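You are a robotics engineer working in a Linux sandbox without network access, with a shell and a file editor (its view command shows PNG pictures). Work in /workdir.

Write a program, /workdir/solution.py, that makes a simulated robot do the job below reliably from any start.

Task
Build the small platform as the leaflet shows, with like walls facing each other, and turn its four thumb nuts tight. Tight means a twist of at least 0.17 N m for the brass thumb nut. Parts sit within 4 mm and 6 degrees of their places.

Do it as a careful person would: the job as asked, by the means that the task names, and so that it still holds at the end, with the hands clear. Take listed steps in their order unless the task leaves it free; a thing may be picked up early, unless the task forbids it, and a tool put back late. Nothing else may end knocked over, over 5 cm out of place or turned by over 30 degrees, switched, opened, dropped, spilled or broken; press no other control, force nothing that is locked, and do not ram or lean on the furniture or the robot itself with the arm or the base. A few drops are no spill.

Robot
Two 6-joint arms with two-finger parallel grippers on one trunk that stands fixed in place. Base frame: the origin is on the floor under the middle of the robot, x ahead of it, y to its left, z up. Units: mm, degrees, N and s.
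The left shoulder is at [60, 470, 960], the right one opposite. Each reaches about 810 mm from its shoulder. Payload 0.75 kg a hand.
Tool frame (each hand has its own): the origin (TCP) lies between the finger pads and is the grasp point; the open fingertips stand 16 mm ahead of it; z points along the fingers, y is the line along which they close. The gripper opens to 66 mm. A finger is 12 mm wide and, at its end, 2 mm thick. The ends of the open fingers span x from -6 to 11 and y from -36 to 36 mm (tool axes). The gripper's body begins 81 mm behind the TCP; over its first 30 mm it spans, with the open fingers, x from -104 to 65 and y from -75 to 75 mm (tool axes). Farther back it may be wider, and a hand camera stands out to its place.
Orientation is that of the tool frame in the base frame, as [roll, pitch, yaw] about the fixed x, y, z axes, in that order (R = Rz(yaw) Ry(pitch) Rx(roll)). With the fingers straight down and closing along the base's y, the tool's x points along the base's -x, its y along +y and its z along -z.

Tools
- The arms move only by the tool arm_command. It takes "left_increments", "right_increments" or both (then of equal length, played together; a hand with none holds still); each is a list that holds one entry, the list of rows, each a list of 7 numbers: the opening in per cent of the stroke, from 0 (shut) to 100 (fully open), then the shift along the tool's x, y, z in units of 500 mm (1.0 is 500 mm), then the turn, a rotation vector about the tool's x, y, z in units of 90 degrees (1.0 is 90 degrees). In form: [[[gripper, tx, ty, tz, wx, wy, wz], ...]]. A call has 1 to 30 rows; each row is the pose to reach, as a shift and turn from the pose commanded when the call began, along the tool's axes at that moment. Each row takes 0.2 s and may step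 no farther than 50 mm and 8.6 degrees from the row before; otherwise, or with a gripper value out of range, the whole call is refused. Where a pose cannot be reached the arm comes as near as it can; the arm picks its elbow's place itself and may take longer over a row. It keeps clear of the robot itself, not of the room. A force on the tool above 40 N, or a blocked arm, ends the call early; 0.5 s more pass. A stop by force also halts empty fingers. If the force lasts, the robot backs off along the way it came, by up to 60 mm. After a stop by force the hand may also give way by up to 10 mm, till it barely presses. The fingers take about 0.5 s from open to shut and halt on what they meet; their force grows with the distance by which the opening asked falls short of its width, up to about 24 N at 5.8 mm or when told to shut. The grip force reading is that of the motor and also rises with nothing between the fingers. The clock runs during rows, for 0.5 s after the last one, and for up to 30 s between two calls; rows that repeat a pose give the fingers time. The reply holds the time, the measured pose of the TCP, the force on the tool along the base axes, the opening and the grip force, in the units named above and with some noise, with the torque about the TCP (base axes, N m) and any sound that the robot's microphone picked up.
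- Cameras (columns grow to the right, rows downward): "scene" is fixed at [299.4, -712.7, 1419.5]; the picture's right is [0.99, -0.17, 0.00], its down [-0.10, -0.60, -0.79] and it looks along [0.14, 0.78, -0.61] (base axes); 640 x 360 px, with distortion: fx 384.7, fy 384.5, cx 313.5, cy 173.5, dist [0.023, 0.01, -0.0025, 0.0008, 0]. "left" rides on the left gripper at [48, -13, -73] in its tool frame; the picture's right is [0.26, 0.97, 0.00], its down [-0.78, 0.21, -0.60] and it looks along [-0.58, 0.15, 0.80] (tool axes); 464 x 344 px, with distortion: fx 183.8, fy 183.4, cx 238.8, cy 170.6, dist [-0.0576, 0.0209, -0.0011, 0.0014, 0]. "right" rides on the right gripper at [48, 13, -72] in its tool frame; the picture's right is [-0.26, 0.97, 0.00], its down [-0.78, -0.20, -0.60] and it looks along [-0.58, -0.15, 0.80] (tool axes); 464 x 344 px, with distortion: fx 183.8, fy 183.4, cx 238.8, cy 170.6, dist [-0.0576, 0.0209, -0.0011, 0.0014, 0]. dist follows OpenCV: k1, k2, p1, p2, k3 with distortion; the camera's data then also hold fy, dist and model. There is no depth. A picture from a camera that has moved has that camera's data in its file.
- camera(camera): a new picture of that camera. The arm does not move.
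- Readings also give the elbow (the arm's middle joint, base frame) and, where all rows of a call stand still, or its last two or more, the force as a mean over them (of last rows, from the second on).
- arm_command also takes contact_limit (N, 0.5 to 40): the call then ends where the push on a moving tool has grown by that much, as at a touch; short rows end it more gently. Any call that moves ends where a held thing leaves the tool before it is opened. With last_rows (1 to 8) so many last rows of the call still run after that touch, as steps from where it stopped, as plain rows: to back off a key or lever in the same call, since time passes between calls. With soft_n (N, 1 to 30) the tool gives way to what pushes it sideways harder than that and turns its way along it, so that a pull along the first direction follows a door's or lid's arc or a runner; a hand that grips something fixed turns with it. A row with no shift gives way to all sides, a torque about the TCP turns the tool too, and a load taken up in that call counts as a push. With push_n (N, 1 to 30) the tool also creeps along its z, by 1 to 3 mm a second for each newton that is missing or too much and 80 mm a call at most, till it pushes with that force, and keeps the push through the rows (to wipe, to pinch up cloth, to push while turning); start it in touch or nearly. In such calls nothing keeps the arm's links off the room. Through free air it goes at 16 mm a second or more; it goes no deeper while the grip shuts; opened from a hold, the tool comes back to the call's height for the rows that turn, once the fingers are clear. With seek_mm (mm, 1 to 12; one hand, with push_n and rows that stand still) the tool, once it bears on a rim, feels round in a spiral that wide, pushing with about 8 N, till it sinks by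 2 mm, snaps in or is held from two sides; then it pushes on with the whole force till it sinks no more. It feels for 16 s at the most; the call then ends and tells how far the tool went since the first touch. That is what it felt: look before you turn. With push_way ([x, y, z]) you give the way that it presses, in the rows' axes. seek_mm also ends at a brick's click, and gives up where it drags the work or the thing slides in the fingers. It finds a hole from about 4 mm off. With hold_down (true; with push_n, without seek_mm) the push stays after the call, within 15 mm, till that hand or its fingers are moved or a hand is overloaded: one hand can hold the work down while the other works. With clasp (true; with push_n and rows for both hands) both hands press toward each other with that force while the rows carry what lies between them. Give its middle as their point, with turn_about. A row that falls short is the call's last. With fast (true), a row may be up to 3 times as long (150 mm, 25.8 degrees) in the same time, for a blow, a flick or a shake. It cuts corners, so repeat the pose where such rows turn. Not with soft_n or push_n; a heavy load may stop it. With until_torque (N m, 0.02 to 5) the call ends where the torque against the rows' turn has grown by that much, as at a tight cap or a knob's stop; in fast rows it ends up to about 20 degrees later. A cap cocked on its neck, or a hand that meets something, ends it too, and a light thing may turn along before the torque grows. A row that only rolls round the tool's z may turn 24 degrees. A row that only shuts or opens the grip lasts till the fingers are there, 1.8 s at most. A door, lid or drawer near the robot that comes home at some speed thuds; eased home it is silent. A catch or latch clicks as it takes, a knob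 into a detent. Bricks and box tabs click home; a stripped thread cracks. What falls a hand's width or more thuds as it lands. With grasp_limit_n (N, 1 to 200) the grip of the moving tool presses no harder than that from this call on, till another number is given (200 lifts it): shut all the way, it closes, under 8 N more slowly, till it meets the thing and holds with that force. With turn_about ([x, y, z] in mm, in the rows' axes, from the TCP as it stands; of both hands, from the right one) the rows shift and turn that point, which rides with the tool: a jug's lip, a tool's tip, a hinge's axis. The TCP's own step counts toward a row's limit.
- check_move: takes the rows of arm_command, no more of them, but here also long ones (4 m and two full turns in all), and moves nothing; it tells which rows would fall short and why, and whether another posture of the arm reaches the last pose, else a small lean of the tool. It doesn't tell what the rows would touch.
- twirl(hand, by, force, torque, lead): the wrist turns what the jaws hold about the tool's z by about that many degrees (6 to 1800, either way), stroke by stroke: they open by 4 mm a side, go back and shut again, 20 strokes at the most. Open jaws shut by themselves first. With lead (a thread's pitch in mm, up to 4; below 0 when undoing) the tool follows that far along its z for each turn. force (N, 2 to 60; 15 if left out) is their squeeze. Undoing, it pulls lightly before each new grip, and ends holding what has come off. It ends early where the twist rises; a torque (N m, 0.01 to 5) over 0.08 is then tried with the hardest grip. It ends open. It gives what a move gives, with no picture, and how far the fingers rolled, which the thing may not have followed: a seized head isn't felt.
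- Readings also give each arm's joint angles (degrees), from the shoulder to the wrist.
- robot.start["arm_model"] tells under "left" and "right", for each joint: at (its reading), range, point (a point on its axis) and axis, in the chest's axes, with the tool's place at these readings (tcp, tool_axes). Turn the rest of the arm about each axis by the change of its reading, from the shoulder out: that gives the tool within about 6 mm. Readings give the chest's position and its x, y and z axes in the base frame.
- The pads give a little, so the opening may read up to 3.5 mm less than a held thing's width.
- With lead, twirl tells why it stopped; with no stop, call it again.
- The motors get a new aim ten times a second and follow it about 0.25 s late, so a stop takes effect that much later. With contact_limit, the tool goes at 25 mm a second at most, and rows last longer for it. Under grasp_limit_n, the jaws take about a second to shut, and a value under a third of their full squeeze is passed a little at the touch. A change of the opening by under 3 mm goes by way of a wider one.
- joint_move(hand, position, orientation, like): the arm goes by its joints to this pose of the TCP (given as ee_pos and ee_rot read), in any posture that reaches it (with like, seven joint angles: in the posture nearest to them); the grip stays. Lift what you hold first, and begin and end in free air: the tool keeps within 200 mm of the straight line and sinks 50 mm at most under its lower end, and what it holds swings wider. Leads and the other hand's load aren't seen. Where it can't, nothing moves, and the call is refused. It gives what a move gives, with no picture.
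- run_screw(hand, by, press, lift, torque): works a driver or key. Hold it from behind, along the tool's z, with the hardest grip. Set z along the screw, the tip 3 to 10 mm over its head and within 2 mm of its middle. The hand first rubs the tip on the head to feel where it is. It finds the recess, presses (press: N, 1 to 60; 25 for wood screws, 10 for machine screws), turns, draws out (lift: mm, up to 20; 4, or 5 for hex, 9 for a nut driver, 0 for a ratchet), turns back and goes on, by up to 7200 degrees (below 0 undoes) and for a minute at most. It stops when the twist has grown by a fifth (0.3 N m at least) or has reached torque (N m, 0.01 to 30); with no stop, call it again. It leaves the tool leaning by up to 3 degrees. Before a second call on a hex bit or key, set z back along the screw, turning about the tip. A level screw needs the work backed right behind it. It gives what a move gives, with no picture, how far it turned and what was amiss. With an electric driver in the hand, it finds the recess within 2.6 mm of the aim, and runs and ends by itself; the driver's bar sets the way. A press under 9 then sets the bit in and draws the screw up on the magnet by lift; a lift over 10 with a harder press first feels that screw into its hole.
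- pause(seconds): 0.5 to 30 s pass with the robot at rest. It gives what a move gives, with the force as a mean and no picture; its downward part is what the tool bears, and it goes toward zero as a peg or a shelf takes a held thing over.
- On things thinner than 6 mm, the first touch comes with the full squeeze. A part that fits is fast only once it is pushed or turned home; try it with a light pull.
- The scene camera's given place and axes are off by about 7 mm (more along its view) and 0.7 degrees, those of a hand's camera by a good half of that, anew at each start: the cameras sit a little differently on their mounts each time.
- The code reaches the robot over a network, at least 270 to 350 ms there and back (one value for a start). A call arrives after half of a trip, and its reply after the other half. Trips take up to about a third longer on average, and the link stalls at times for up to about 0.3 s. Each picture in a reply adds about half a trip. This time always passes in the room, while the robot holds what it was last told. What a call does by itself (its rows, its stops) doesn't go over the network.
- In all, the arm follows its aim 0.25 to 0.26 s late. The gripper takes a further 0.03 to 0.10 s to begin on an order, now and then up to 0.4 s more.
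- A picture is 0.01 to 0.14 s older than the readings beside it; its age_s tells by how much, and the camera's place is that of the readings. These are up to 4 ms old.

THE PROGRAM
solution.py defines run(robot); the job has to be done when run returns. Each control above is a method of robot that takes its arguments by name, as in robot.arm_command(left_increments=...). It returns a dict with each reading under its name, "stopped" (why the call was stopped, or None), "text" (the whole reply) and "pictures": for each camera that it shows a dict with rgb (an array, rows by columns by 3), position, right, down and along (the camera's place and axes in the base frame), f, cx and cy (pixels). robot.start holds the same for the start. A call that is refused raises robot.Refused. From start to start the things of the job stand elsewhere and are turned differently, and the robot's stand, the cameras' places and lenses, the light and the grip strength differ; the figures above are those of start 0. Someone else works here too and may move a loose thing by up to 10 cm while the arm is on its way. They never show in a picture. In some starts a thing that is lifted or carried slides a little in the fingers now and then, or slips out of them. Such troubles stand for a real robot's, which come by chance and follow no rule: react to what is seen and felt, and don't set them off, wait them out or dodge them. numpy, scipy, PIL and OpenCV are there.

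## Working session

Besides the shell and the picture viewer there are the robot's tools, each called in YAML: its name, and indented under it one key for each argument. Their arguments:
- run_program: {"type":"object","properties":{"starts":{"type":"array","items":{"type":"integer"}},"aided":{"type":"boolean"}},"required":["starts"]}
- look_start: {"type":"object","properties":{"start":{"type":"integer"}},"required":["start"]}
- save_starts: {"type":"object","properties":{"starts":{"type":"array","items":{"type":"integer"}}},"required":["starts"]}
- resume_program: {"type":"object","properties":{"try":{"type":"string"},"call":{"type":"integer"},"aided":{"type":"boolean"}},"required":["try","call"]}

Start 0 reads:
t: 0.0
left_ee_pos: [311.0, 168.2, 1059.8]
left_ee_rot: [179.1, -0.8, 179.9]
left_wrist_force: [-1.5, 0.1, -0.4]
left_ft_torque: [0.01, -0.01, -0.02]
left_finger_gap: 66.4
left_grip_force: 0.0
left_joint angles: [50.2, 7.3, 0.0, 80.8, 0.1, 93.1, 50.0]
left_elbow: [120.2, 394.2, 1250.6]
right_ee_pos: [277.1, -81.0, 1070.8]
right_ee_rot: [-179.1, -0.7, -179.5]
right_wrist_force: [0.3, -1.2, -0.2]
right_ft_torque: [0.02, -0.02, 0.02]
right_finger_gap: 66.1
right_grip_force: 0.0
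right_joint angles: [60.7, 18.8, 0.0, 62.5, 0.2, 99.9, 60.2]
right_elbow: [135.2, -337.9, 1224.6]
chest position: [-0.1, -0.2, 960.2]
chest axes: [[1.0, 0.0004, 0.0], [-0.0004, 1.0, 0.0], [0.0, 0.0, 1.0]]
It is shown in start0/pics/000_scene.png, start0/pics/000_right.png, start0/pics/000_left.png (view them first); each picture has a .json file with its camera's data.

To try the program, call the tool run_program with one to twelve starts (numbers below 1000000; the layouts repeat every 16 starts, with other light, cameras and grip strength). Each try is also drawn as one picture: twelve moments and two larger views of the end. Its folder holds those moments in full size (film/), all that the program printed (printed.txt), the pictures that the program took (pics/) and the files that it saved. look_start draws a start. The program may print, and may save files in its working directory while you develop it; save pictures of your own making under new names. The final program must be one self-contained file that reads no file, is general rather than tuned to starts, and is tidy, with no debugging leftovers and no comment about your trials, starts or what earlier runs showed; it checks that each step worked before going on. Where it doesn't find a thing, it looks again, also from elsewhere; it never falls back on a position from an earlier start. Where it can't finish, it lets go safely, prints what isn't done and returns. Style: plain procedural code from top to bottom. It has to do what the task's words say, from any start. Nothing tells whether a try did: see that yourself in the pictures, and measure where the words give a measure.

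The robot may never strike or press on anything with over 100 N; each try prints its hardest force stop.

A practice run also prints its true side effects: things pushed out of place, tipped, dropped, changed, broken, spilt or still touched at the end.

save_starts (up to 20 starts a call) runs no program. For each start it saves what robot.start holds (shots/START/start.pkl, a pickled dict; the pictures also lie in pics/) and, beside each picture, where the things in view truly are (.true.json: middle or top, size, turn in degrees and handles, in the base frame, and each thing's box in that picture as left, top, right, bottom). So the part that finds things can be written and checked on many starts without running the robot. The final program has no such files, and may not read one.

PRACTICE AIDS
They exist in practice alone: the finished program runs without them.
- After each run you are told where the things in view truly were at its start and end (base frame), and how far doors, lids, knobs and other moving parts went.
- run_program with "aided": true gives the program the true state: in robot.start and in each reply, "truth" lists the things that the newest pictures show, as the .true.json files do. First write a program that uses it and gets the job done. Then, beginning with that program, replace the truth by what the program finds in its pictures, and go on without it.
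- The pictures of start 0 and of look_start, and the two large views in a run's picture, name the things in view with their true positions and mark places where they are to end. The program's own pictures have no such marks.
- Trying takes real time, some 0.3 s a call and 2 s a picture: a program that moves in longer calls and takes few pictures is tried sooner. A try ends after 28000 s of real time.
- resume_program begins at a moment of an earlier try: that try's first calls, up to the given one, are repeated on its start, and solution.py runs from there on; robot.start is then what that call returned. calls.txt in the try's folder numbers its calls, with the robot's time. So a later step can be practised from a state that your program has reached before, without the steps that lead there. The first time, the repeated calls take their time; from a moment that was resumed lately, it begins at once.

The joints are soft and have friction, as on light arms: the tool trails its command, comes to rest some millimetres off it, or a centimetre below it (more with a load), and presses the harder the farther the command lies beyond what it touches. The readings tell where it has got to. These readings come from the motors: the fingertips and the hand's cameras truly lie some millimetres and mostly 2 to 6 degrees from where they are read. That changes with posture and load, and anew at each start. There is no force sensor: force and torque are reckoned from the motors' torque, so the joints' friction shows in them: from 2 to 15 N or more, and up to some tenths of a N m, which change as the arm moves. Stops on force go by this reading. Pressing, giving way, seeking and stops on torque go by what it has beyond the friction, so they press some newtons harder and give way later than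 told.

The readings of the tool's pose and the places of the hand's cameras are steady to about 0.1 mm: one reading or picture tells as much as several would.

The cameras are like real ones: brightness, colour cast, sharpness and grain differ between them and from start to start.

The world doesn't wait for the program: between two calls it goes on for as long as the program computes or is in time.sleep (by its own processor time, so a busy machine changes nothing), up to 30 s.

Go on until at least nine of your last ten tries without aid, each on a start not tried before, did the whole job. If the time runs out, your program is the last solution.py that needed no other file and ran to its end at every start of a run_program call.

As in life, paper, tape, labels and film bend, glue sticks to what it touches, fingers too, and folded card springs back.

```bash
cd /workdir; ls -laR . | head -50; cat start0/pics/*.json; nproc; free -g
```

```text
.:
total 16
drwxr-xr-x  4 agent agent 4096 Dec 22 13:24 .
drwxr-xr-x 22 root  root  4096 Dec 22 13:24 ..
drwxr-xr-x  2 agent agent 4096 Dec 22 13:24 pics
drwxr-xr-x  3 agent agent 4096 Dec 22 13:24 start0

./pics:
total 8
drwxr-xr-x 2 agent agent 4096 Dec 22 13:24 .
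drwxr-xr-x 4 agent agent 4096 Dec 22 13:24 ..

./start0:
total 12
drwxr-xr-x 3 agent agent 4096 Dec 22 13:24 .
drwxr-xr-x 4 agent agent 4096 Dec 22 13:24 ..
drwxr-xr-x 2 agent agent 4096 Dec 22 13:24 pics

./start0/pics:
total 740
drwxr-xr-x 2 agent agent   4096 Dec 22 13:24 .
drwxr-xr-x 3 agent agent   4096 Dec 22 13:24 ..
-rw-r--r-- 1 agent agent    275 Jan  1  1970 000_left.json
-rw-r--r-- 1 agent agent 221175 Jan  1  1970 000_left.png
-rw-r--r-- 1 agent agent    276 Jan  1  1970 000_right.json
-rw-r--r-- 1 agent agent 204596 Jan  1  1970 000_right.png
-rw-r--r-- 1 agent agent    270 Jan  1  1970 000_scene.json
-rw-r--r-- 1 agent agent 307933 Jan  1  1970 000_scene.png
{"position": [262.2, 154.0, 1132.3], "right": [-0.2543, 0.9669, 0.0198], "down": [0.7841, 0.1941, 0.5895], "along": [0.5661, 0.1654, -0.8076], "f": 183.8, "cx": 238.8, "cy": 170.6, "fy": 183.4, "dist": [-0.0576, 0.0209, -0.0011, 0.0014, 0], "model": "radial", "age_s": 0.101}{"position": [231.0, -68.5, 1143.7], "right": [0.2466, 0.969, -0.0171], "down": [0.7846, -0.1892, 0.5905], "along": [0.5689, -0.1591, -0.8069], "f": 183.8, "cx": 238.8, "cy": 170.6, "fy": 183.4, "dist": [-0.0576, 0.0209, -0.0011, 0.0014, 0], "model": "radial", "age_s": 0.119}{"position": [299.4, -712.7, 1419.5], "right": [0.9851, -0.1718, 0.0], "down": [-0.1045, -0.5989, -0.794], "along": [0.1364, 0.7821, -0.608], "f": 384.7, "cx": 313.5, "cy": 173.5, "fy": 384.5, "dist": [0.023, 0.01, -0.0025, 0.0008, 0], "model": "radial", "age_s": 0.124}2
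               total        used        free      shared  buff/cache   available
Mem:               3           0           3           0           0           3
Swap:              0           0           0
```

View /workdir/start0/pics/000_scene.png

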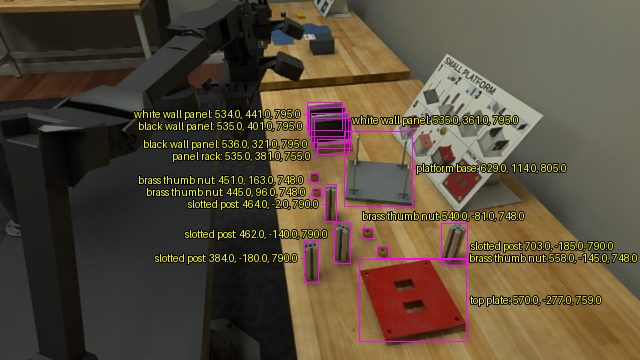

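View /workdir/start0/pics/000_right.png

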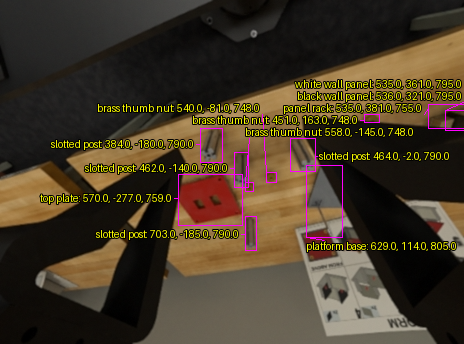

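View /workdir/start0/pics/000_left.png

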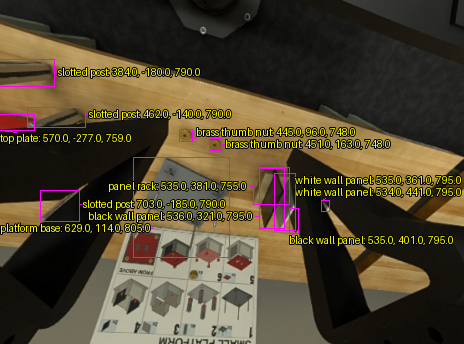

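save_starts:
  starts: [0,1,2,3,4,5,6,7,8,9,10,11,12,13,14,15]

```text
shots/0: start.pkl, pics/000_scene.true.json, pics/000_right.true.json, pics/000_left.true.json
shots/1: start.pkl, pics/000_scene.true.json, pics/000_right.true.json, pics/000_left.true.json
shots/2: start.pkl, pics/000_scene.true.json, pics/000_right.true.json, pics/000_left.true.json
shots/3: start.pkl, pics/000_scene.true.json, pics/000_right.true.json, pics/000_left.true.json
shots/4: start.pkl, pics/000_scene.true.json, pics/000_right.true.json, pics/000_left.true.json
shots/5: start.pkl, pics/000_scene.true.json, pics/000_right.true.json, pics/000_left.true.json
shots/6: start.pkl, pics/000_scene.true.json, pics/000_right.true.json, pics/000_left.true.json
shots/7: start.pkl, pics/000_scene.true.json, pics/000_right.true.json, pics/000_left.true.json
shots/8: start.pkl, pics/000_scene.true.json, pics/000_right.true.json, pics/000_left.true.json
shots/9: start.pkl, pics/000_scene.true.json, pics/000_right.true.json, pics/000_left.true.json
shots/10: start.pkl, pics/000_scene.true.json, pics/000_right.true.json, pics/000_left.true.json
shots/11: start.pkl, pics/000_scene.true.json, pics/000_right.true.json, pics/000_left.true.json
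shots/12: start.pkl, pics/000_scene.true.json, pics/000_right.true.json, pics/000_left.true.json
shots/13: start.pkl, pics/000_scene.true.json, pics/000_right.true.json, pics/000_left.true.json
shots/14: start.pkl, pics/000_scene.true.json, pics/000_right.true.json, pics/000_left.true.json
shots/15: start.pkl, pics/000_scene.true.json, pics/000_right.true.json, pics/000_left.true.json
```

look_start:
  start: 1

```text
t: 0.0
left_ee_pos: [280.3, 71.1, 1044.8]
left_ee_rot: [178.9, -0.7, 179.8]
left_wrist_force: [-0.2, 0.3, -0.1]
left_ft_torque: [0.01, -0.02, -0.01]
left_finger_gap: 65.8
left_grip_force: 0.2
left_joint angles: [61.0, 20.6, 0.0, 64.6, 0.1, 96.1, 60.8]
left_elbow: [136.8, 326.7, 1218.8]
right_ee_pos: [355.2, -219.5, 1048.6]
right_ee_rot: [-179.2, -0.8, -179.8]
right_wrist_force: [-0.1, 1.4, 0.2]
right_ft_torque: [0.0, 0.03, 0.0]
right_finger_gap: 66.1
right_grip_force: 0.0
right_joint angles: [40.3, 6.1, 0.0, 84.6, 0.0, 90.5, 40.1]
right_elbow: [129.0, -410.4, 1252.1]
chest position: [-0.0, -0.0, 960.2]
chest axes: [[1.0, 0.0, 0.0], [0.0, 1.0, 0.0], [0.0, 0.0, 1.0]]
pictures: runs/002_start1/pics/000_scene.png, runs/002_start1/pics/000_right.png, runs/002_start1/pics/000_left.png
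```

```bash
cd /workdir; ls shots/0 shots/0/pics; python3 -c "
import json
print(json.dumps(json.load(open('shots/0/pics/000_scene.true.json'))))
import pickle
s=pickle.load(open('shots/0/start.pkl','rb'))
for k,v in s.items():
    if k!='pictures': print(k,v)
print({k:(v if k!='rgb' else v.shape) for k,v in s['pictures']['left'].items()})
"; python3 -c "import cv2,scipy,numpy,sys;print(cv2.__version__,scipy.__version__,numpy.__version__,sys.version)"; pip list 2>/dev/null; which gcc g++ cc
```

```text
shots/0:
pics
start.pkl

shots/0/pics:
000_left.json
000_left.png
000_left.true.json
000_right.json
000_right.png
000_right.true.json
000_scene.json
000_scene.png
000_scene.true.json
{"time_s": 0.0, "things": [{"name": "platform base", "centre": [629.0, 114.0, 805.0], "size": [180.0, 180.0, 129.0], "yaw": 162.0, "tilt": 0, "foot_top_z": [740.0, 869.0], "box": [344, 131, 412, 206]}, {"name": "slotted post", "centre": [703.0, -185.0, 790.0], "size": [25.0, 25.0, 100.0], "yaw": 110.0, "tilt": 0, "foot_top_z": [740.0, 840.0], "box": [441, 223, 467, 265]}, {"name": "slotted post", "centre": [462.0, -140.0, 790.0], "size": [25.0, 25.0, 100.0], "yaw": 53.0, "tilt": 0, "foot_top_z": [740.0, 840.0], "box": [334, 222, 350, 263]}, {"name": "slotted post", "centre": [384.0, -180.0, 790.0], "size": [25.0, 25.0, 100.0], "yaw": 93.0, "tilt": 0, "foot_top_z": [740.0, 840.0], "box": [304, 240, 318, 282]}, {"name": "slotted post", "centre": [464.0, -2.0, 790.0], "size": [25.0, 25.0, 100.0], "yaw": -15.0, "tilt": 0, "foot_top_z": [740.0, 840.0], "box": [325, 184, 336, 221]}, {"name": "white wall panel", "centre": [534.0, 441.0, 795.0], "size": [120.0, 5.0, 95.0], "yaw": 1.0, "tilt": 0, "foot_top_z": [748.0, 843.0], "box": [307, 102, 342, 130]}, {"name": "black wall panel", "centre": [535.0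, 401.0, 795.0], "size": [120.0, 5.0, 95.0], "yaw": 1.0, "tilt": 0, "foot_top_z": [748.0, 843.0], "box": [309, 107, 345, 136]}, {"name": "black wall panel", "centre": [536.0, 321.0, 795.0], "size": [120.0, 5.0, 95.0], "yaw": 1.0, "tilt": 0, "foot_top_z": [748.0, 843.0], "box": [314, 118, 351, 148]}, {"name": "white wall panel", "centre": [535.0, 361.0, 795.0], "size": [120.0, 5.0, 95.0], "yaw": 1.0, "tilt": 0, "foot_top_z": [748.0, 843.0], "box": [311, 113, 348, 142]}, {"name": "top plate", "centre": [570.0, -277.0, 759.0], "size": [160.0, 160.0, 6.0], "yaw": -88.0, "tilt": 0, "foot_top_z": [756.0, 762.0], "box": [359, 259, 466, 341]}, {"name": "brass thumb nut", "centre": [445.0, 96.0, 748.0], "size": [24.0, 24.0, 16.0], "yaw": 90.0, "tilt": 0, "foot_top_z": [740.0, 756.0], "box": [312, 188, 321, 197]}, {"name": "brass thumb nut", "centre": [451.0, 163.0, 748.0], "size": [24.0, 24.0, 16.0], "yaw": -175.0, "tilt": 0, "foot_top_z": [740.0, 756.0], "box": [310, 173, 319, 182]}, {"name": "brass thumb nut", "centre": [540.0, -81.0, 748.0], "size": [24.0, 24.0, 16.0], "yaw": 131.0, "tilt": 0, "foot_top_z": [740.0, 756.0], "box": [362, 228, 373, 238]}, {"name": "brass thumb nut", "centre": [558.0, -145.0, 748.0], "size": [24.0, 24.0, 16.0], "yaw": 67.0, "tilt": 0, "foot_top_z": [740.0, 756.0], "box": [377, 246, 388, 258]}, {"name": "panel rack", "centre": [535.0, 381.0, 755.0], "size": [170.0, 100.0, 30.0], "yaw": -89.0, "tilt": 0, "foot_top_z": [740.0, 770.0], "box": [317, 139, 349, 154]}]}
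stopped None
text t: 0.0
left_ee_pos: [311.0, 168.2, 1059.8]
left_ee_rot: [179.1, -0.8, 179.9]
left_wrist_force: [-1.5, 0.1, -0.4]
left_ft_torque: [0.01, -0.01, -0.02]
left_finger_gap: 66.4
left_grip_force: 0.0
left_joint angles: [50.2, 7.3, 0.0, 80.8, 0.1, 93.1, 50.0]
left_elbow: [120.2, 394.2, 1250.6]
right_ee_pos: [277.1, -81.0, 1070.8]
right_ee_rot: [-179.1, -0.7, -179.5]
right_wrist_force: [0.3, -1.2, -0.2]
right_ft_torque: [0.02, -0.02, 0.02]
right_finger_gap: 66.1
right_grip_force: 0.0
right_joint angles: [60.7, 18.8, 0.0, 62.5, 0.2, 99.9, 60.2]
right_elbow: [135.2, -337.9, 1224.6]
chest position: [-0.1, -0.2, 960.2]
chest axes: [[1.0, 0.0004, 0.0], [-0.0004, 1.0, 0.0], [0.0, 0.0, 1.0]]
t 0.0
left_ee_pos [311.0, 168.2, 1059.8]
left_ee_rot [179.1, -0.8, 179.9]
left_wrist_force [-1.5, 0.1, -0.4]
left_ft_torque [0.01, -0.01, -0.02]
left_finger_gap 66.4
left_grip_force 0.0
left_joint angles [50.2, 7.3, 0.0, 80.8, 0.1, 93.1, 50.0]
left_elbow [120.2, 394.2, 1250.6]
right_ee_pos [277.1, -81.0, 1070.8]
right_ee_rot [-179.1, -0.7, -179.5]
right_wrist_force [0.3, -1.2, -0.2]
right_ft_torque [0.02, -0.02, 0.02]
right_finger_gap 66.1
right_grip_force 0.0
right_joint angles [60.7, 18.8, 0.0, 62.5, 0.2, 99.9, 60.2]
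right_elbow [135.2, -337.9, 1224.6]
chest position [-0.1, -0.2, 960.2]
chest axes [[1.0, 0.0004, 0.0], [-0.0004, 1.0, 0.0], [0.0, 0.0, 1.0]]
arm_model {'left': {'at': [50.21, 7.34, 0.01, 80.8, 0.11, 93.1, 50.0], 'range': [[-175.0, 175.0], [-104.0, 70.0], [0.0, 0.0], [2.0, 178.0], [-175.0, 175.0], [-105.0, 126.0], [-175.0, 175.0]], 'point': [[60.0, 470.0, -48.0], [60.0, 470.0, 0.0], [60.0, 470.0, 0.0], [122.3, 395.2, 289.9], [250.3, 241.6, 296.4], [314.2, 164.8, 299.6], [312.6, 166.4, 194.9]], 'axis': [[0.0, 0.0, -1.0], [0.7684, 0.64, 0.0], [0.0, 0.0, 0.0], [0.7684, 0.64, 0.0], [-0.6396, 0.768, -0.0324], [0.7684, 0.6399, -0.0019], [0.0154, -0.0154, 0.9998]], 'slides': [False, False, False, False, False, False, False], 'tcp': [311.2, 167.8, 99.9], 'tool_axes': [[-0.9999, 0.0028, 0.0146], [0.003, 0.9999, 0.0154], [-0.0146, 0.0154, -0.9998]]}, 'right': {'at': [60.74, 18.78, 0.0, 62.5, 0.2, 99.91, 60.23], 'range': [[-175.0, 175.0], [-104.0, 70.0], [0.0, 0.0], [2.0, 178.0], [-175.0, 175.0], [-105.0, 126.0], [-175.0, 175.0]], 'point': [[60.0, -470.0, -48.1], [60.0, -470.0, 0.0], [60.0, -470.0, 0.0], [134.8, -336.5, 264.8], [231.4, -164.1, 295.1], [279.7, -77.8, 310.3], [278.3, -79.6, 205.6]], 'axis': [[0.0, 0.0, 1.0], [-0.8724, 0.4888, 0.0], [0.0, 0.0, 0.0], [-0.8724, 0.4888, 0.0], [0.4832, 0.8623, 0.1515], [-0.8727, 0.4883, 0.0035], [-0.0133, -0.0165, -0.9998]], 'slides': [False, False, False, False, False, False, False], 'tcp': [277.2, -81.1, 110.6], 'tool_axes': [[-0.9999, -0.0086, 0.0126], [-0.0088, 0.9998, -0.0164], [-0.0125, -0.0165, -0.9998]]}}
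{'position': array([ 262.2,  154. , 1132.3]), 'right': array([-0.2543,  0.9669,  0.0198]), 'down': array([0.7841, 0.1941, 0.5895]), 'along': array([ 0.5661,  0.1654, -0.8076]), 'f': 183.8, 'cx': 238.8, 'cy': 170.6, 'fy': 183.4, 'dist': array([-0.0576,  0.0209, -0.0011,  0.0014,  0.    ]), 'model': 'radial', 'age_s': 0.101, 'rgb': (344, 464, 3)}
4.12.0 1.16.1 2.3.5 3.13.15 (main, Aug  5 2026, 12:25:43) [GCC 15.3.0]which: no gcc in (/usr/local/sbin:/usr/local/bin:/usr/sbin:/usr/bin:/sbin:/bin)
which: no g++ in (/usr/local/sbin:/usr/local/bin:/usr/sbin:/usr/bin:/sbin:/bin)
which: no cc in (/usr/local/sbin:/usr/local/bin:/usr/sbin:/usr/bin:/sbin:/bin)
```

View /workdir/runs/002_start1/pics/000_scene.png

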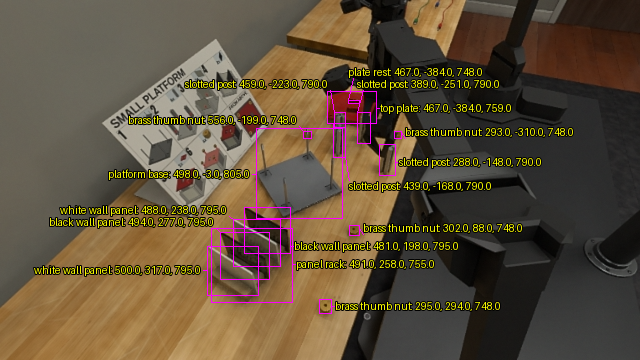

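```bash
cd /workdir; mkdir -p dev v; cat > dev/mont.py <<'E'
import pickle,cv2,numpy as np,json
ims=[]
for s in range(16):
    st=pickle.load(open(f'shots/{s}/start.pkl','rb'))
    p=st['pictures']['scene']
    im=p['rgb'][...,::-1].copy(); cv2.putText(im,str(s),(5,20),0,0.7,(0,255,255),2)
    ims.append(im)
    print(s,p['position'],p['along'],p['f'],st['left_ee_pos'],st['right_ee_pos'], st['chest position'])
    seen={}
    for c in ['scene','left','right']:
        for t in json.load(open(f'shots/{s}/pics/000_{c}.true.json'))['things']:
            seen[(t['name'],tuple(t['centre']))]=t
    print('   ','; '.join(f"{k[0].split()[0][:5]+k[0].split()[-1][:4]} {k[1][0]:.0f},{k[1][1]:.0f},{k[1][2]:.0f} y{t['yaw']:.0f}" for k,t in sorted(seen.items())))
for j in range(4):
    cv2.imwrite(f'v/m{j}.png',np.vstack([np.hstack(ims[4*j+i*2:4*j+i*2+2]) for i in range(2)]))
E
python3 dev/mont.py
```

```text
0 [ 299.4 -712.7 1419.5] [ 0.1364  0.7821 -0.608 ] 384.7 [311.0, 168.2, 1059.8] [277.1, -81.0, 1070.8] [-0.1, -0.2, 960.2]
    blackpane 535,401,795 y1; blackpane 536,321,795 y1; brassnut 445,96,748 y90; brassnut 451,163,748 y-175; brassnut 540,-81,748 y131; brassnut 558,-145,748 y67; panelrack 535,381,755 y-89; platfbase 629,114,805 y162; slottpost 384,-180,790 y93; slottpost 462,-140,790 y53; slottpost 464,-2,790 y-15; slottpost 703,-185,790 y110; topplat 570,-277,759 y-88; whitepane 534,441,795 y1; whitepane 535,361,795 y1
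1 [ 199.9  573.5 1490.4] [ 0.2688 -0.6259 -0.7321] 349.6 [280.3, 71.1, 1044.8] [355.2, -219.5, 1048.6] [-0.0, -0.0, 960.2]
    blackpane 481,198,795 y-9; blackpane 494,277,795 y-9; brassnut 293,-310,748 y-9; brassnut 295,294,748 y-32; brassnut 302,88,748 y166; brassnut 556,-199,748 y-97; panelrack 491,258,755 y-99; platerest 467,-384,748 y-76; platfbase 498,-3,805 y142; slottpost 288,-148,790 y-106; slottpost 389,-251,790 y4; slottpost 439,-168,790 y-29; slottpost 459,-223,790 y-137; topplat 467,-384,759 y-76; whitepane 488,238,795 y-9; whitepane 500,317,795 y-9
2 [ 133.4  878.7 1881.7] [ 0.2262 -0.6023 -0.7656] 498.4 [335.9, 110.6, 995.2] [384.5, -264.9, 977.7] [-0.1, -0.0, 960.1]
    blackpane 473,210,795 y-20; blackpane 501,285,795 y-20; brassnut 345,382,748 y100; brassnut 354,-353,748 y-8; brassnut 430,434,748 y-143; brassnut 667,-158,748 y-138; panelrack 494,267,755 y-110; platfbase 525,30,805 y177; slottpost 340,-168,790 y-85; slottpost 343,18,790 y69; slottpost 360,-82,790 y-99; slottpost 622,176,790 y-140; topplat 557,-303,759 y-122; whitepane 487,248,795 y-20; whitepane 515,323,795 y-20
3 [ 124.3  642.5 1463. ] [ 0.3196 -0.7026 -0.6357] 418.8 [277.3, 83.7, 1069.4] [362.2, -207.7, 1014.9] [0.0, 0.1, 960.2]
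    blackpane 406,168,795 y-1; blackpane 407,248,795 y-1; brassnut 318,55,748 y40; brassnut 526,153,748 y-131; brassnut 591,-193,748 y31; brassnut 640,-161,748 y88; panelrack 407,228,755 y-91; platerest 570,-403,748 y-102; platfbase 468,16,805 y-94; slottpost 283,-86,790 y-30; slottpost 350,-306,790 y-78; slottpost 487,-118,790 y44; slottpost 531,-173,790 y3; topplat 570,-403,759 y-102; whitepane 407,208,795 y-1; whitepane 408,288,795 y-1
4 [ 346.9  466.5 1623.4] [ 0.1467 -0.5286 -0.8361] 363.4 [308.1, 175.2, 1080.3] [328.3, -129.6, 1048.8] [0.2, -0.0, 960.1]
    blackpane 526,207,795 y-14; blackpane 545,285,795 y-14; brassnut 331,125,748 y-174; brassnut 354,226,748 y55; brassnut 367,68,748 y73; brassnut 419,223,748 y-162; panelrack 540,266,755 y-104; platerest 405,-382,748 y-62; platfbase 553,23,805 y24; slottpost 392,-8,790 y-132; slottpost 461,-166,790 y40; slottpost 636,-173,790 y15; slottpost 767,-235,790 y-83; topplat 405,-382,759 y-62; whitepane 536,246,795 y-14; whitepane 555,324,795 y-14
5 [ 126.4  746.9 1381.1] [ 0.4095 -0.6702 -0.6189] 444.1 [377.0, 180.4, 998.4] [386.2, -157.0, 975.1] [-0.0, 0.0, 959.9]
    blackpane 463,285,795 y-13; blackpane 481,363,795 y-13; brassnut 359,380,748 y-175; brassnut 370,221,748 y-25; brassnut 417,-91,748 y-3; brassnut 502,-35,748 y-69; panelrack 477,344,755 y-103; platerest 395,-335,748 y-107; platfbase 554,116,805 y102; slottpost 299,102,790 y28; slottpost 315,-161,790 y-97; slottpost 380,-201,790 y-172; slottpost 395,-142,790 y-93; topplat 395,-335,759 y-107; whitepane 472,324,795 y-13; whitepane 490,402,795 y-13
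6 [ 6.000e-01 -3.963e+02  1.621e+03] [ 0.5059  0.4462 -0.7382] 485.1 [350.0, 228.6, 1027.6] [345.7, -66.4, 994.3] [0.2, 0.1, 959.9]
    blackpane 579,246,795 y-4; blackpane 584,326,795 y-4; brassnut 315,18,748 y-22; brassnut 401,473,748 y-140; brassnut 471,375,748 y-131; brassnut 638,-31,748 y-75; panelrack 583,306,755 y-94; platfbase 496,74,805 y-93; slottpost 318,-38,790 y-111; slottpost 457,272,790 y50; slottpost 463,-148,790 y-101; slottpost 583,-118,790 y-43; topplat 468,-317,759 y-66; whitepane 582,286,795 y-4; whitepane 587,365,795 y-4
7 [-137.3 -500.3 1856.6] [ 0.423   0.441  -0.7916] 498.4 [433.2, 310.2, 1028.7] [335.9, -106.0, 954.2] [0.1, 0.2, 959.8]
    blackpane 499,324,795 y-12; blackpane 516,402,795 y-12; brassnut 232,-92,748 y99; brassnut 280,-43,748 y30; brassnut 321,71,748 y-24; brassnut 409,314,748 y96; leaflleaf 743,128,873 y-87; panelrack 512,382,755 y-102; platfbase 504,149,805 y8; slottpost 302,120,790 y-119; slottpost 347,-40,790 y-85; slottpost 354,232,790 y131; slottpost 595,15,790 y-21; topplat 401,-218,759 y-80; whitepane 508,363,795 y-12; whitepane 525,441,795 y-12
8 [-211.2  725.8 2201.7] [ 0.3702 -0.4913 -0.7884] 498.4 [349.4, 50.5, 1018.1] [461.3, -357.7, 1006.6] [0.1, 0.1, 960.2]
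    blackpane 474,257,795 y8; blackpane 485,178,795 y8; brassnut 373,-165,748 y-18; brassnut 381,217,748 y-50; brassnut 447,-160,748 y-29; brassnut 653,240,748 y-78; panelrack 477,238,755 y-82; platfbase 570,-15,805 y3; slottpost 344,-258,790 y-20; slottpost 506,-198,790 y72; slottpost 591,-178,790 y117; slottpost 696,-222,790 y45; topplat 396,-474,759 y-71; whitepane 469,297,795 y8; whitepane 480,218,795 y8
9 [ 151.6  204.3 1776.4] [ 0.1567 -0.2099 -0.9651] 442.6 [320.5, 149.1, 1004.8] [370.6, -192.4, 1016.4] [-0.1, 0.1, 960.0]
    blackpane 377,283,795 y-18; blackpane 402,359,795 y-18; brassnut 271,208,748 y-91; brassnut 327,-146,748 y-57; brassnut 480,-177,748 y92; brassnut 526,212,748 y154; leaflleaf 726,55,873 y-89; panelrack 396,340,755 y-108; platfbase 386,65,805 y106; slottpost 405,-122,790 y176; slottpost 434,-76,790 y82; slottpost 519,-90,790 y-142; slottpost 557,-198,790 y131; topplat 345,-339,759 y-81; whitepane 390,321,795 y-18; whitepane 414,397,795 y-18
10 [ -105.1 -1087.7  2043.9] [ 0.3099  0.6527 -0.6914] 498.4 [366.1, 201.5, 992.6] [344.8, -71.8, 988.9] [0.0, -0.2, 960.1]
    blackpane 412,401,795 y2; blackpane 415,321,795 y2; brassnut 309,187,748 y164; brassnut 333,-184,748 y119; brassnut 559,-25,748 y-108; brassnut 578,281,748 y46; panelrack 413,381,755 y-88; platfbase 471,108,805 y-89; slottpost 313,-75,790 y133; slottpost 400,-112,790 y-129; slottpost 451,-62,790 y59; slottpost 629,73,790 y163; topplat 536,-292,759 y-95; whitepane 411,441,795 y2; whitepane 414,361,795 y2
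11 [ 145.9 -675.9 1482.5] [ 0.2495  0.7023 -0.6668] 365.4 [335.0, 250.4, 1016.8] [278.6, -75.0, 1065.8] [-0.1, -0.2, 960.0]
    blackpane 510,287,795 y-3; blackpane 514,367,795 y-3; brassnut 288,468,748 y168; brassnut 317,3,748 y-10; brassnut 368,7,748 y-114; panelrack 513,347,755 y-93; platfbase 365,150,805 y-3; slottpost 390,-74,790 y32; slottpost 426,-137,790 y134; slottpost 511,40,790 y-24; slottpost 613,123,790 y-83; topplat 401,-318,759 y-109; whitepane 512,327,795 y-3; whitepane 516,406,795 y-3
12 [ 205.2  809.3 1489.9] [ 0.2268 -0.6965 -0.6808] 377.0 [315.4, 160.3, 1074.1] [330.7, -123.0, 1009.9] [-0.0, -0.0, 960.0]
    blackpane 560,352,795 y16; blackpane 582,275,795 y16; brassnut 452,-129,748 y-141; brassnut 454,281,748 y102; brassnut 496,505,748 y-111; brassnut 643,47,748 y114; panelrack 565,333,755 y-74; platfbase 490,90,805 y-88; slottpost 365,251,790 y-143; slottpost 385,-63,790 y176; slottpost 513,-73,790 y-133; slottpost 677,-118,790 y0; topplat 496,-273,759 y-118; whitepane 549,390,795 y16; whitepane 571,314,795 y16
13 [ 123.2 -529.6 1640.8] [ 0.3862  0.452  -0.8041] 384.1 [347.7, 56.9, 986.3] [366.8, -198.6, 996.0] [-0.2, 0.1, 959.9]
    blackpane 591,222,795 y30; blackpane 631,153,795 y30; brassnut 351,371,748 y72; brassnut 383,162,748 y-166; brassnut 525,-197,748 y177; brassnut 600,-210,748 y98; panelrack 601,205,755 y-60; platfbase 505,-6,805 y180; slottpost 319,-222,790 y-122; slottpost 480,-211,790 y-89; slottpost 565,-148,790 y55; slottpost 678,56,790 y-178; topplat 486,-386,759 y-71; whitepane 571,257,795 y30; whitepane 611,187,795 y30
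14 [ 108.4 -835.3 1777.8] [ 0.2344  0.6606 -0.7132] 498.4 [378.6, 272.8, 1074.0] [336.7, -105.4, 1032.6] [0.2, -0.1, 959.9]
    blackpane 441,457,795 y35; blackpane 487,392,795 y35; brassnut 329,-140,748 y-152; brassnut 329,357,748 y-130; brassnut 432,-146,748 y-107; brassnut 643,417,748 y73; leaflleaf 724,116,873 y-85; panelrack 452,441,755 y-55; platfbase 476,174,805 y-96; slottpost 273,-132,790 y-12; slottpost 396,-18,790 y-120; slottpost 493,36,790 y-60; slottpost 563,-37,790 y25; topplat 489,-278,759 y-96; whitepane 418,490,795 y35; whitepane 464,425,795 y35
15 [ 186.7  994.9 1605.6] [ 0.2249 -0.7381 -0.6361] 498.4 [339.0, 100.1, 1016.3] [326.4, -134.8, 1029.7] [0.3, -0.0, 960.0]
    blackpane 558,263,795 y-11; blackpane 574,342,795 y-11; brassnut 330,287,748 y162; brassnut 392,378,748 y131; brassnut 407,-137,748 y-45; brassnut 523,-178,748 y73; panelrack 570,322,755 y-101; platerest 479,-335,748 y-70; platfbase 459,79,805 y-11; slottpost 523,-125,790 y127; slottpost 562,-61,790 y78; slottpost 631,7,790 y-123; slottpost 704,-320,790 y-110; topplat 479,-335,759 y-70; whitepane 566,303,795 y-11; whitepane 582,381,795 y-11
```

View /workdir/v/m0.png

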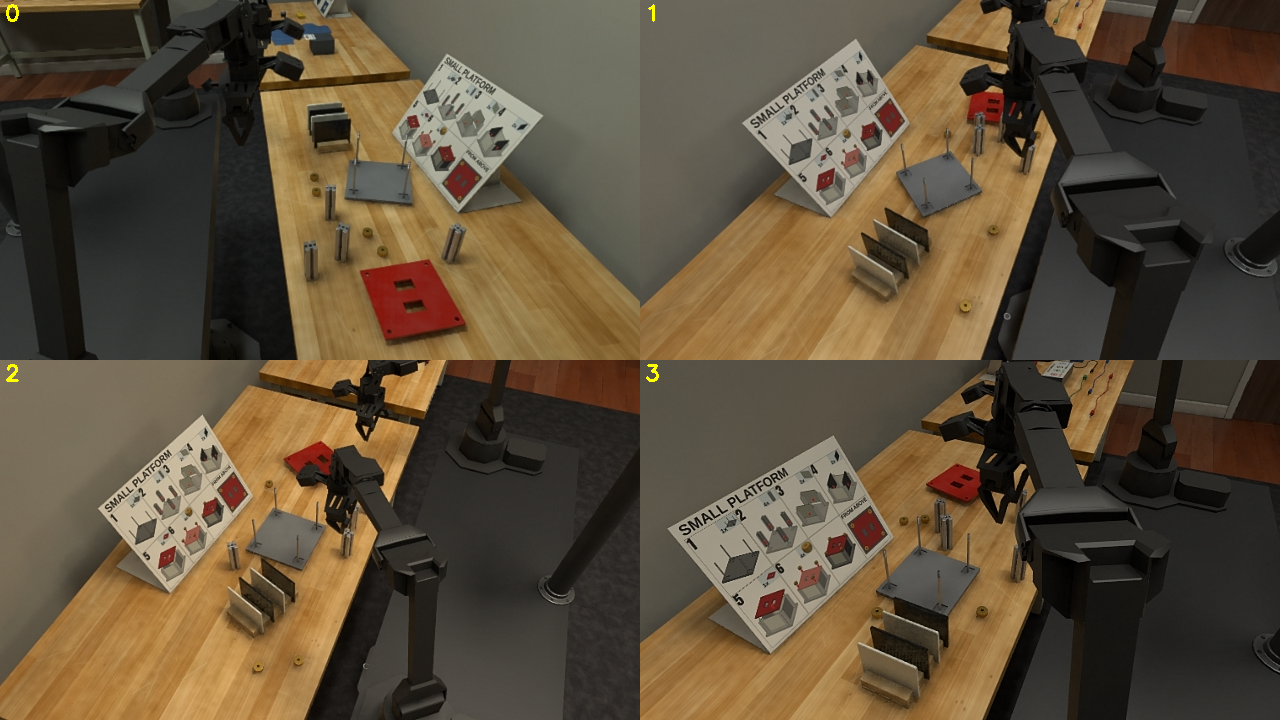

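View /workdir/v/m1.png

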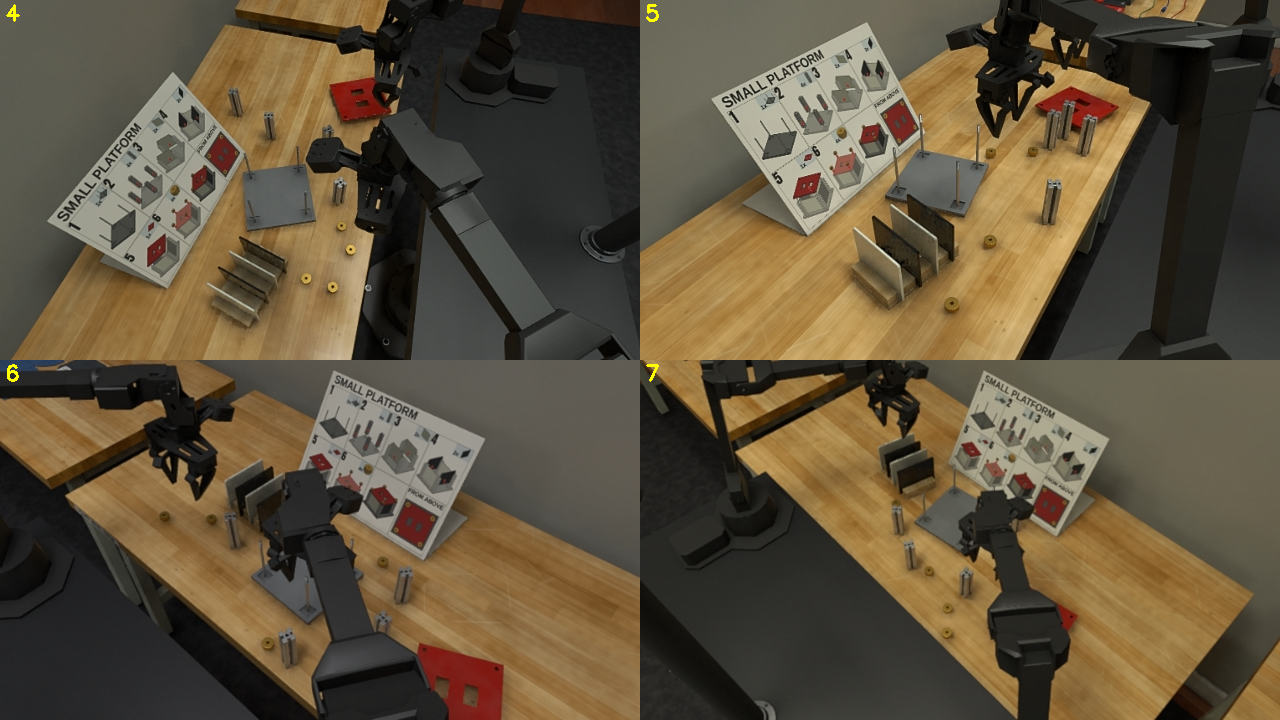

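View /workdir/v/m2.png

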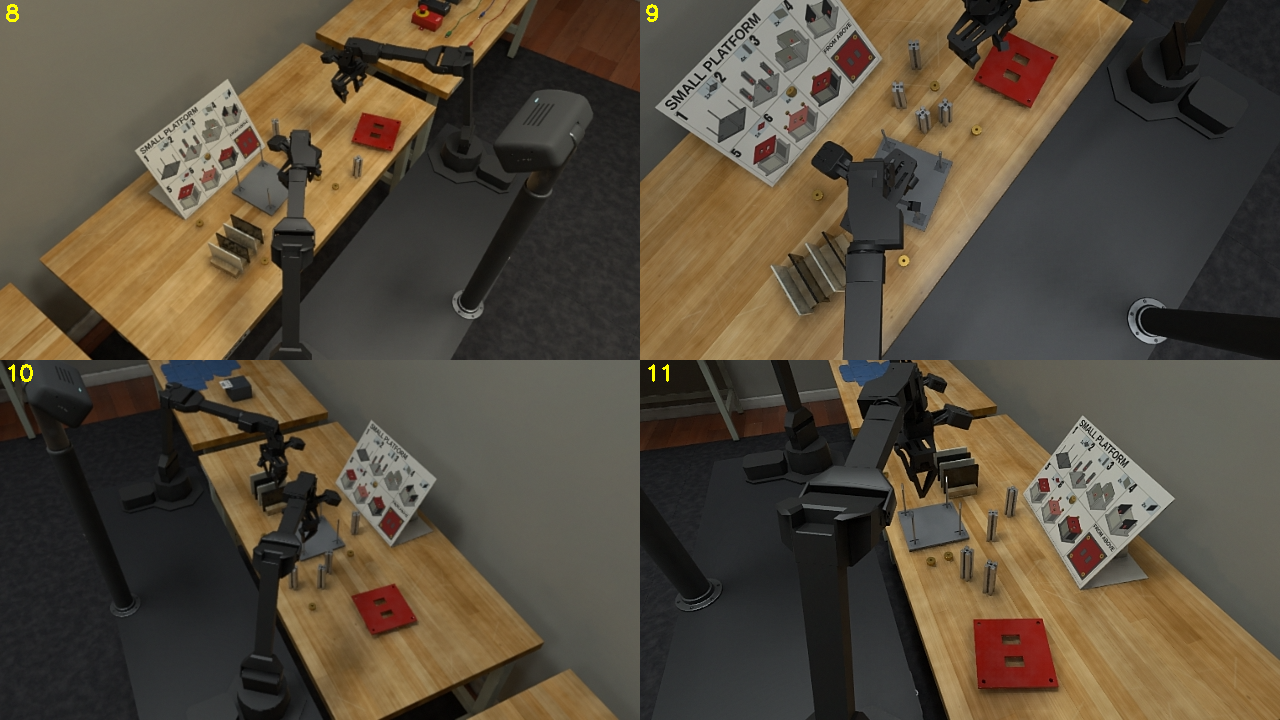

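View /workdir/v/m3.png

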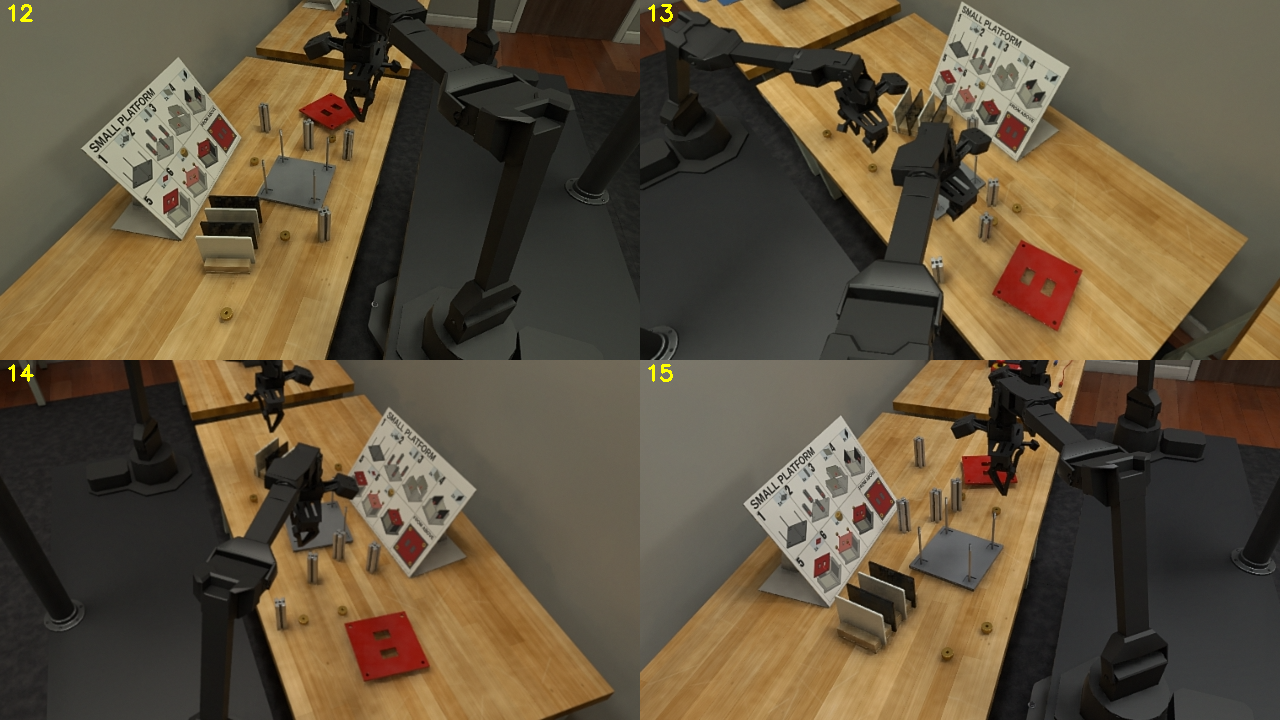

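```bash
cd /workdir; cat > solution.py <<'E'
import numpy as np, pickle, time, os
from scipy.spatial.transform import Rotation as Ro
LOG=[]
def rec(name,r):
    LOG.append((name,r)); return r
def eul(R): return list(Ro.from_matrix(R).as_euler('xyz',degrees=True))
DOWN=np.diag([-1.,1,-1])
def tool(yaw,pitch=0):
    return Ro.from_euler('z',yaw,degrees=True).as_matrix()@Ro.from_euler('y',-pitch,degrees=True).as_matrix()@DOWN
def run(robot):
    print([a for a in dir(robot) if not a.startswith('_')])
    print(robot.start['truth'])
    rec('start',robot.start)
    def jm(h,p,R):
        t=time.time()
        try:
            r=rec('jm',robot.joint_move(hand=h,position=list(map(float,p)),orientation=[float(x) for x in eul(R)]))
            print('JM',h,p,np.round(eul(R),1),time.time()-t,'\n',r['t'],r[h+'_ee_pos'],r[h+'_ee_rot'],r[h+'_wrist_force'],r[h+'_joint angles'],r['stopped'])
        except robot.Refused as e: print('refused',e)
    def cam(c):
        t=time.time()
        r=rec('cam',robot.camera(camera=c)); print('cam',time.time()-t,r.get('t'),list(r.keys()) if len(LOG)<6 else '')
    t=time.time()
    r=rec('ac',robot.arm_command(left_increments=[[[100,0,0,0.02,0,0,0]]]))
    print(time.time()-t,r['text'],list(r['pictures']))
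    jm('left',[700,100,960],tool(-15,20)); cam('left')
    jm('left',[760,160,930],tool(-15,10)); cam('left')
    jm('left',[760,60,930],tool(-15,10)); cam('left')
    jm('left',[630,114,930],tool(0,0)); cam('left')
    jm('left',[540,74,900],tool(0,0)); cam('left');cam('scene')
    jm('left',[535,321,880],tool(0,0)); cam('left')
    jm('left',[451,163,880],tool(0,0))
    jm('left',[451,163,785],tool(0,0)); cam('left')
    jm('left',[451,263,1000],tool(0,0))
    jm('right',[464,-2,870],tool(-15,0)); cam('right')
    jm('right',[570,-277,900],tool(0,0)); cam('right')
    jm('right',[570,-277,800],tool(0,0)); cam('right'); cam('scene')
    pickle.dump(LOG,open('log.pkl','wb'))
E
```

```text
(no output)
```

run_program:
  starts: [0]
  aided: true

```text
start 0: the program ran to its end; ended at 19 s after 25 calls; force stops 0; side effects: none; picture: runs/003_start0/film.png
truly, at the start (base frame, mm): platform base middle [629.0, 114.0, 805.0], turned 162.0 degrees; slotted post middle [703.0, -185.0, 790.0], turned 110.0 degrees; slotted post middle [462.0, -140.0, 790.0], turned 53.0 degrees; slotted post middle [384.0, -180.0, 790.0], turned 93.0 degrees; slotted post middle [464.0, -2.0, 790.0], turned -15.0 degrees; white wall panel middle [534.0, 441.0, 795.0], turned 1.0 degrees; black wall panel middle [535.0, 401.0, 795.0], turned 1.0 degrees; black wall panel middle [536.0, 321.0, 795.0], turned 1.0 degrees; white wall panel middle [535.0, 361.0, 795.0], turned 1.0 degrees; top plate middle [570.0, -277.0, 759.0], turned -88.0 degrees; brass thumb nut middle [445.0, 96.0, 748.0], turned 90.0 degrees; brass thumb nut middle [451.0, 163.0, 748.0], turned -175.0 degrees; brass thumb nut middle [540.0, -81.0, 748.0], turned 131.0 degrees; brass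 thumb nut middle [558.0, -145.0, 748.0], turned 67.0 degrees; panel rack middle [535.0, 381.0, 755.0], turned -89.0 degrees
truly, at the end (base frame, mm): platform base middle [629.0, 114.0, 805.0], turned 162.0 degrees; slotted post middle [703.0, -185.0, 790.0], turned 110.0 degrees; slotted post middle [462.0, -140.0, 790.0], turned 53.0 degrees; slotted post middle [384.0, -180.0, 790.0], turned 93.0 degrees; slotted post middle [464.0, -2.0, 790.0], turned -15.0 degrees; white wall panel middle [534.0, 441.0, 795.0], turned 1.0 degrees; black wall panel middle [535.0, 401.0, 795.0], turned 1.0 degrees; black wall panel middle [536.0, 321.0, 795.0], turned 1.0 degrees; white wall panel middle [535.0, 361.0, 795.0], turned 1.0 degrees; top plate middle [570.0, -277.0, 759.0], turned -88.0 degrees; brass thumb nut middle [445.0, 96.0, 748.0], turned 90.0 degrees; brass thumb nut middle [451.0, 163.0, 748.0], turned -175.0 degrees; brass thumb nut middle [540.0, -81.0, 748.0], turned 131.0 degrees; brass thumb nut middle [558.0, -145.0, 748.0], turned 67.0 degrees; panel rack middle [535.0, 381.0, 755.0], turned -89.0 degrees
179.3, -0.7, 179.8]
left_wrist_force: [1.8, -1.5, 1.5]
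left_ft_torque: [0.0, -0.01, -0.03]
left_finger_gap: 66.4
left_grip_force: 0.1
left_joint angles: [50.2, 7.3, 0.0, 82.5, 0.1, 91.2, 50.0]
left_elbow: [120.2, 394.2, 1250.6]
right_ee_pos: [277.7, -80.3, 1070.6]
right_ee_rot: [-179.3, -0.6, -179.5]
right_wrist_force: [1.3, 2.4, 1.1]
right_ft_torque: [-0.04, 0.0, -0.01]
right_finger_gap: 66.1
right_grip_force: 0.1
right_joint angles: [60.7, 18.8, 0.0, 62.5, 0.2, 99.6, 60.2]
right_elbow: [135.4, -337.5, 1226.2]
left joints allow a turn about the tool's z of: [220.0, -120.0]
chest position: [-0.1, -0.2, 960.2]
chest axes: [[1.0, 0.0, 0.0], [0.0, 1.0, 0.0], [0.0, 0.0, 1.0]] []
refused it found no way there; nothing moved
cam 0.5597715377807617 None ['stopped', 'text', 'taken', 'truth', 'pictures']
refused it found no way there; nothing moved
cam 0.44875621795654297 None ['stopped', 'text', 'taken', 'truth', 'pictures']
refused it found no way there; nothing moved
cam 0.49759483337402344 None ['stopped', 'text', 'taken', 'truth', 'pictures']
refused it found no way there; nothing moved
cam 0.4687817096710205 None 
refused it found no way there; nothing moved
cam 0.5738117694854736 None 
cam 0.7244970798492432 None 
JM left [535, 321, 880] [180.   0. 180.] 0.7437100410461426 
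 7.7 [529.4, 324.4, 871.2] [179.5, -1.5, -179.5] [-4.0, 1.3, 0.8] [17.2, 33.8, 0.0, 76.7, 0.0, 71.2, 17.7] None
cam 0.5278990268707275 None 
JM left [451, 163, 880] [180.   0. 180.] 0.6386878490447998 
 9.7 [447.6, 162.6, 870.8] [179.3, -1.0, 179.5] [1.1, -1.5, 0.7] [38.4, 34.2, 0.0, 76.2, 0.2, 70.9, 37.8] None
JM left [451, 163, 785] [180.   0. 180.] 0.5291688442230225 
 11.1 [447.7, 162.4, 780.7] [179.6, -0.7, 179.6] [0.4, -0.5, 1.2] [38.4, 42.1, 0.0, 80.7, 0.2, 58.1, 37.8] None
cam 0.9700019359588623 None 
JM left [451, 263, 1000] [180.   0. 180.] 0.6559305191040039 
 13.2 [449.2, 263.4, 982.4] [178.9, -2.1, -179.7] [1.0, -1.2, -1.5] [28.0, 18.6, 0.0, 79.8, 0.0, 84.1, 28.2] None
refused it found no way there; nothing moved
cam 0.6058454513549805 None 
JM right [570, -277, 900] [180.   0. 180.] 0.7298300266265869 
 16.0 [565.4, -281.0, 889.4] [-179.4, -1.5, 179.5] [-5.8, -1.9, 0.2] [20.5, 43.3, 0.0, 56.0, 0.0, 82.4, 20.9] None
cam 0.6021177768707275 None 
JM right [570, -277, 800] [180.   0. 180.] 0.7677085399627686 
 17.8 [568.3, -279.5, 794.8] [-179.8, -0.6, 179.7] [0.2, -0.1, 1.6] [20.6, 49.8, 0.0, 62.5, 0.0, 68.4, 20.8] None
cam 0.5688087940216064 None 
cam 0.7256479263305664 None
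```

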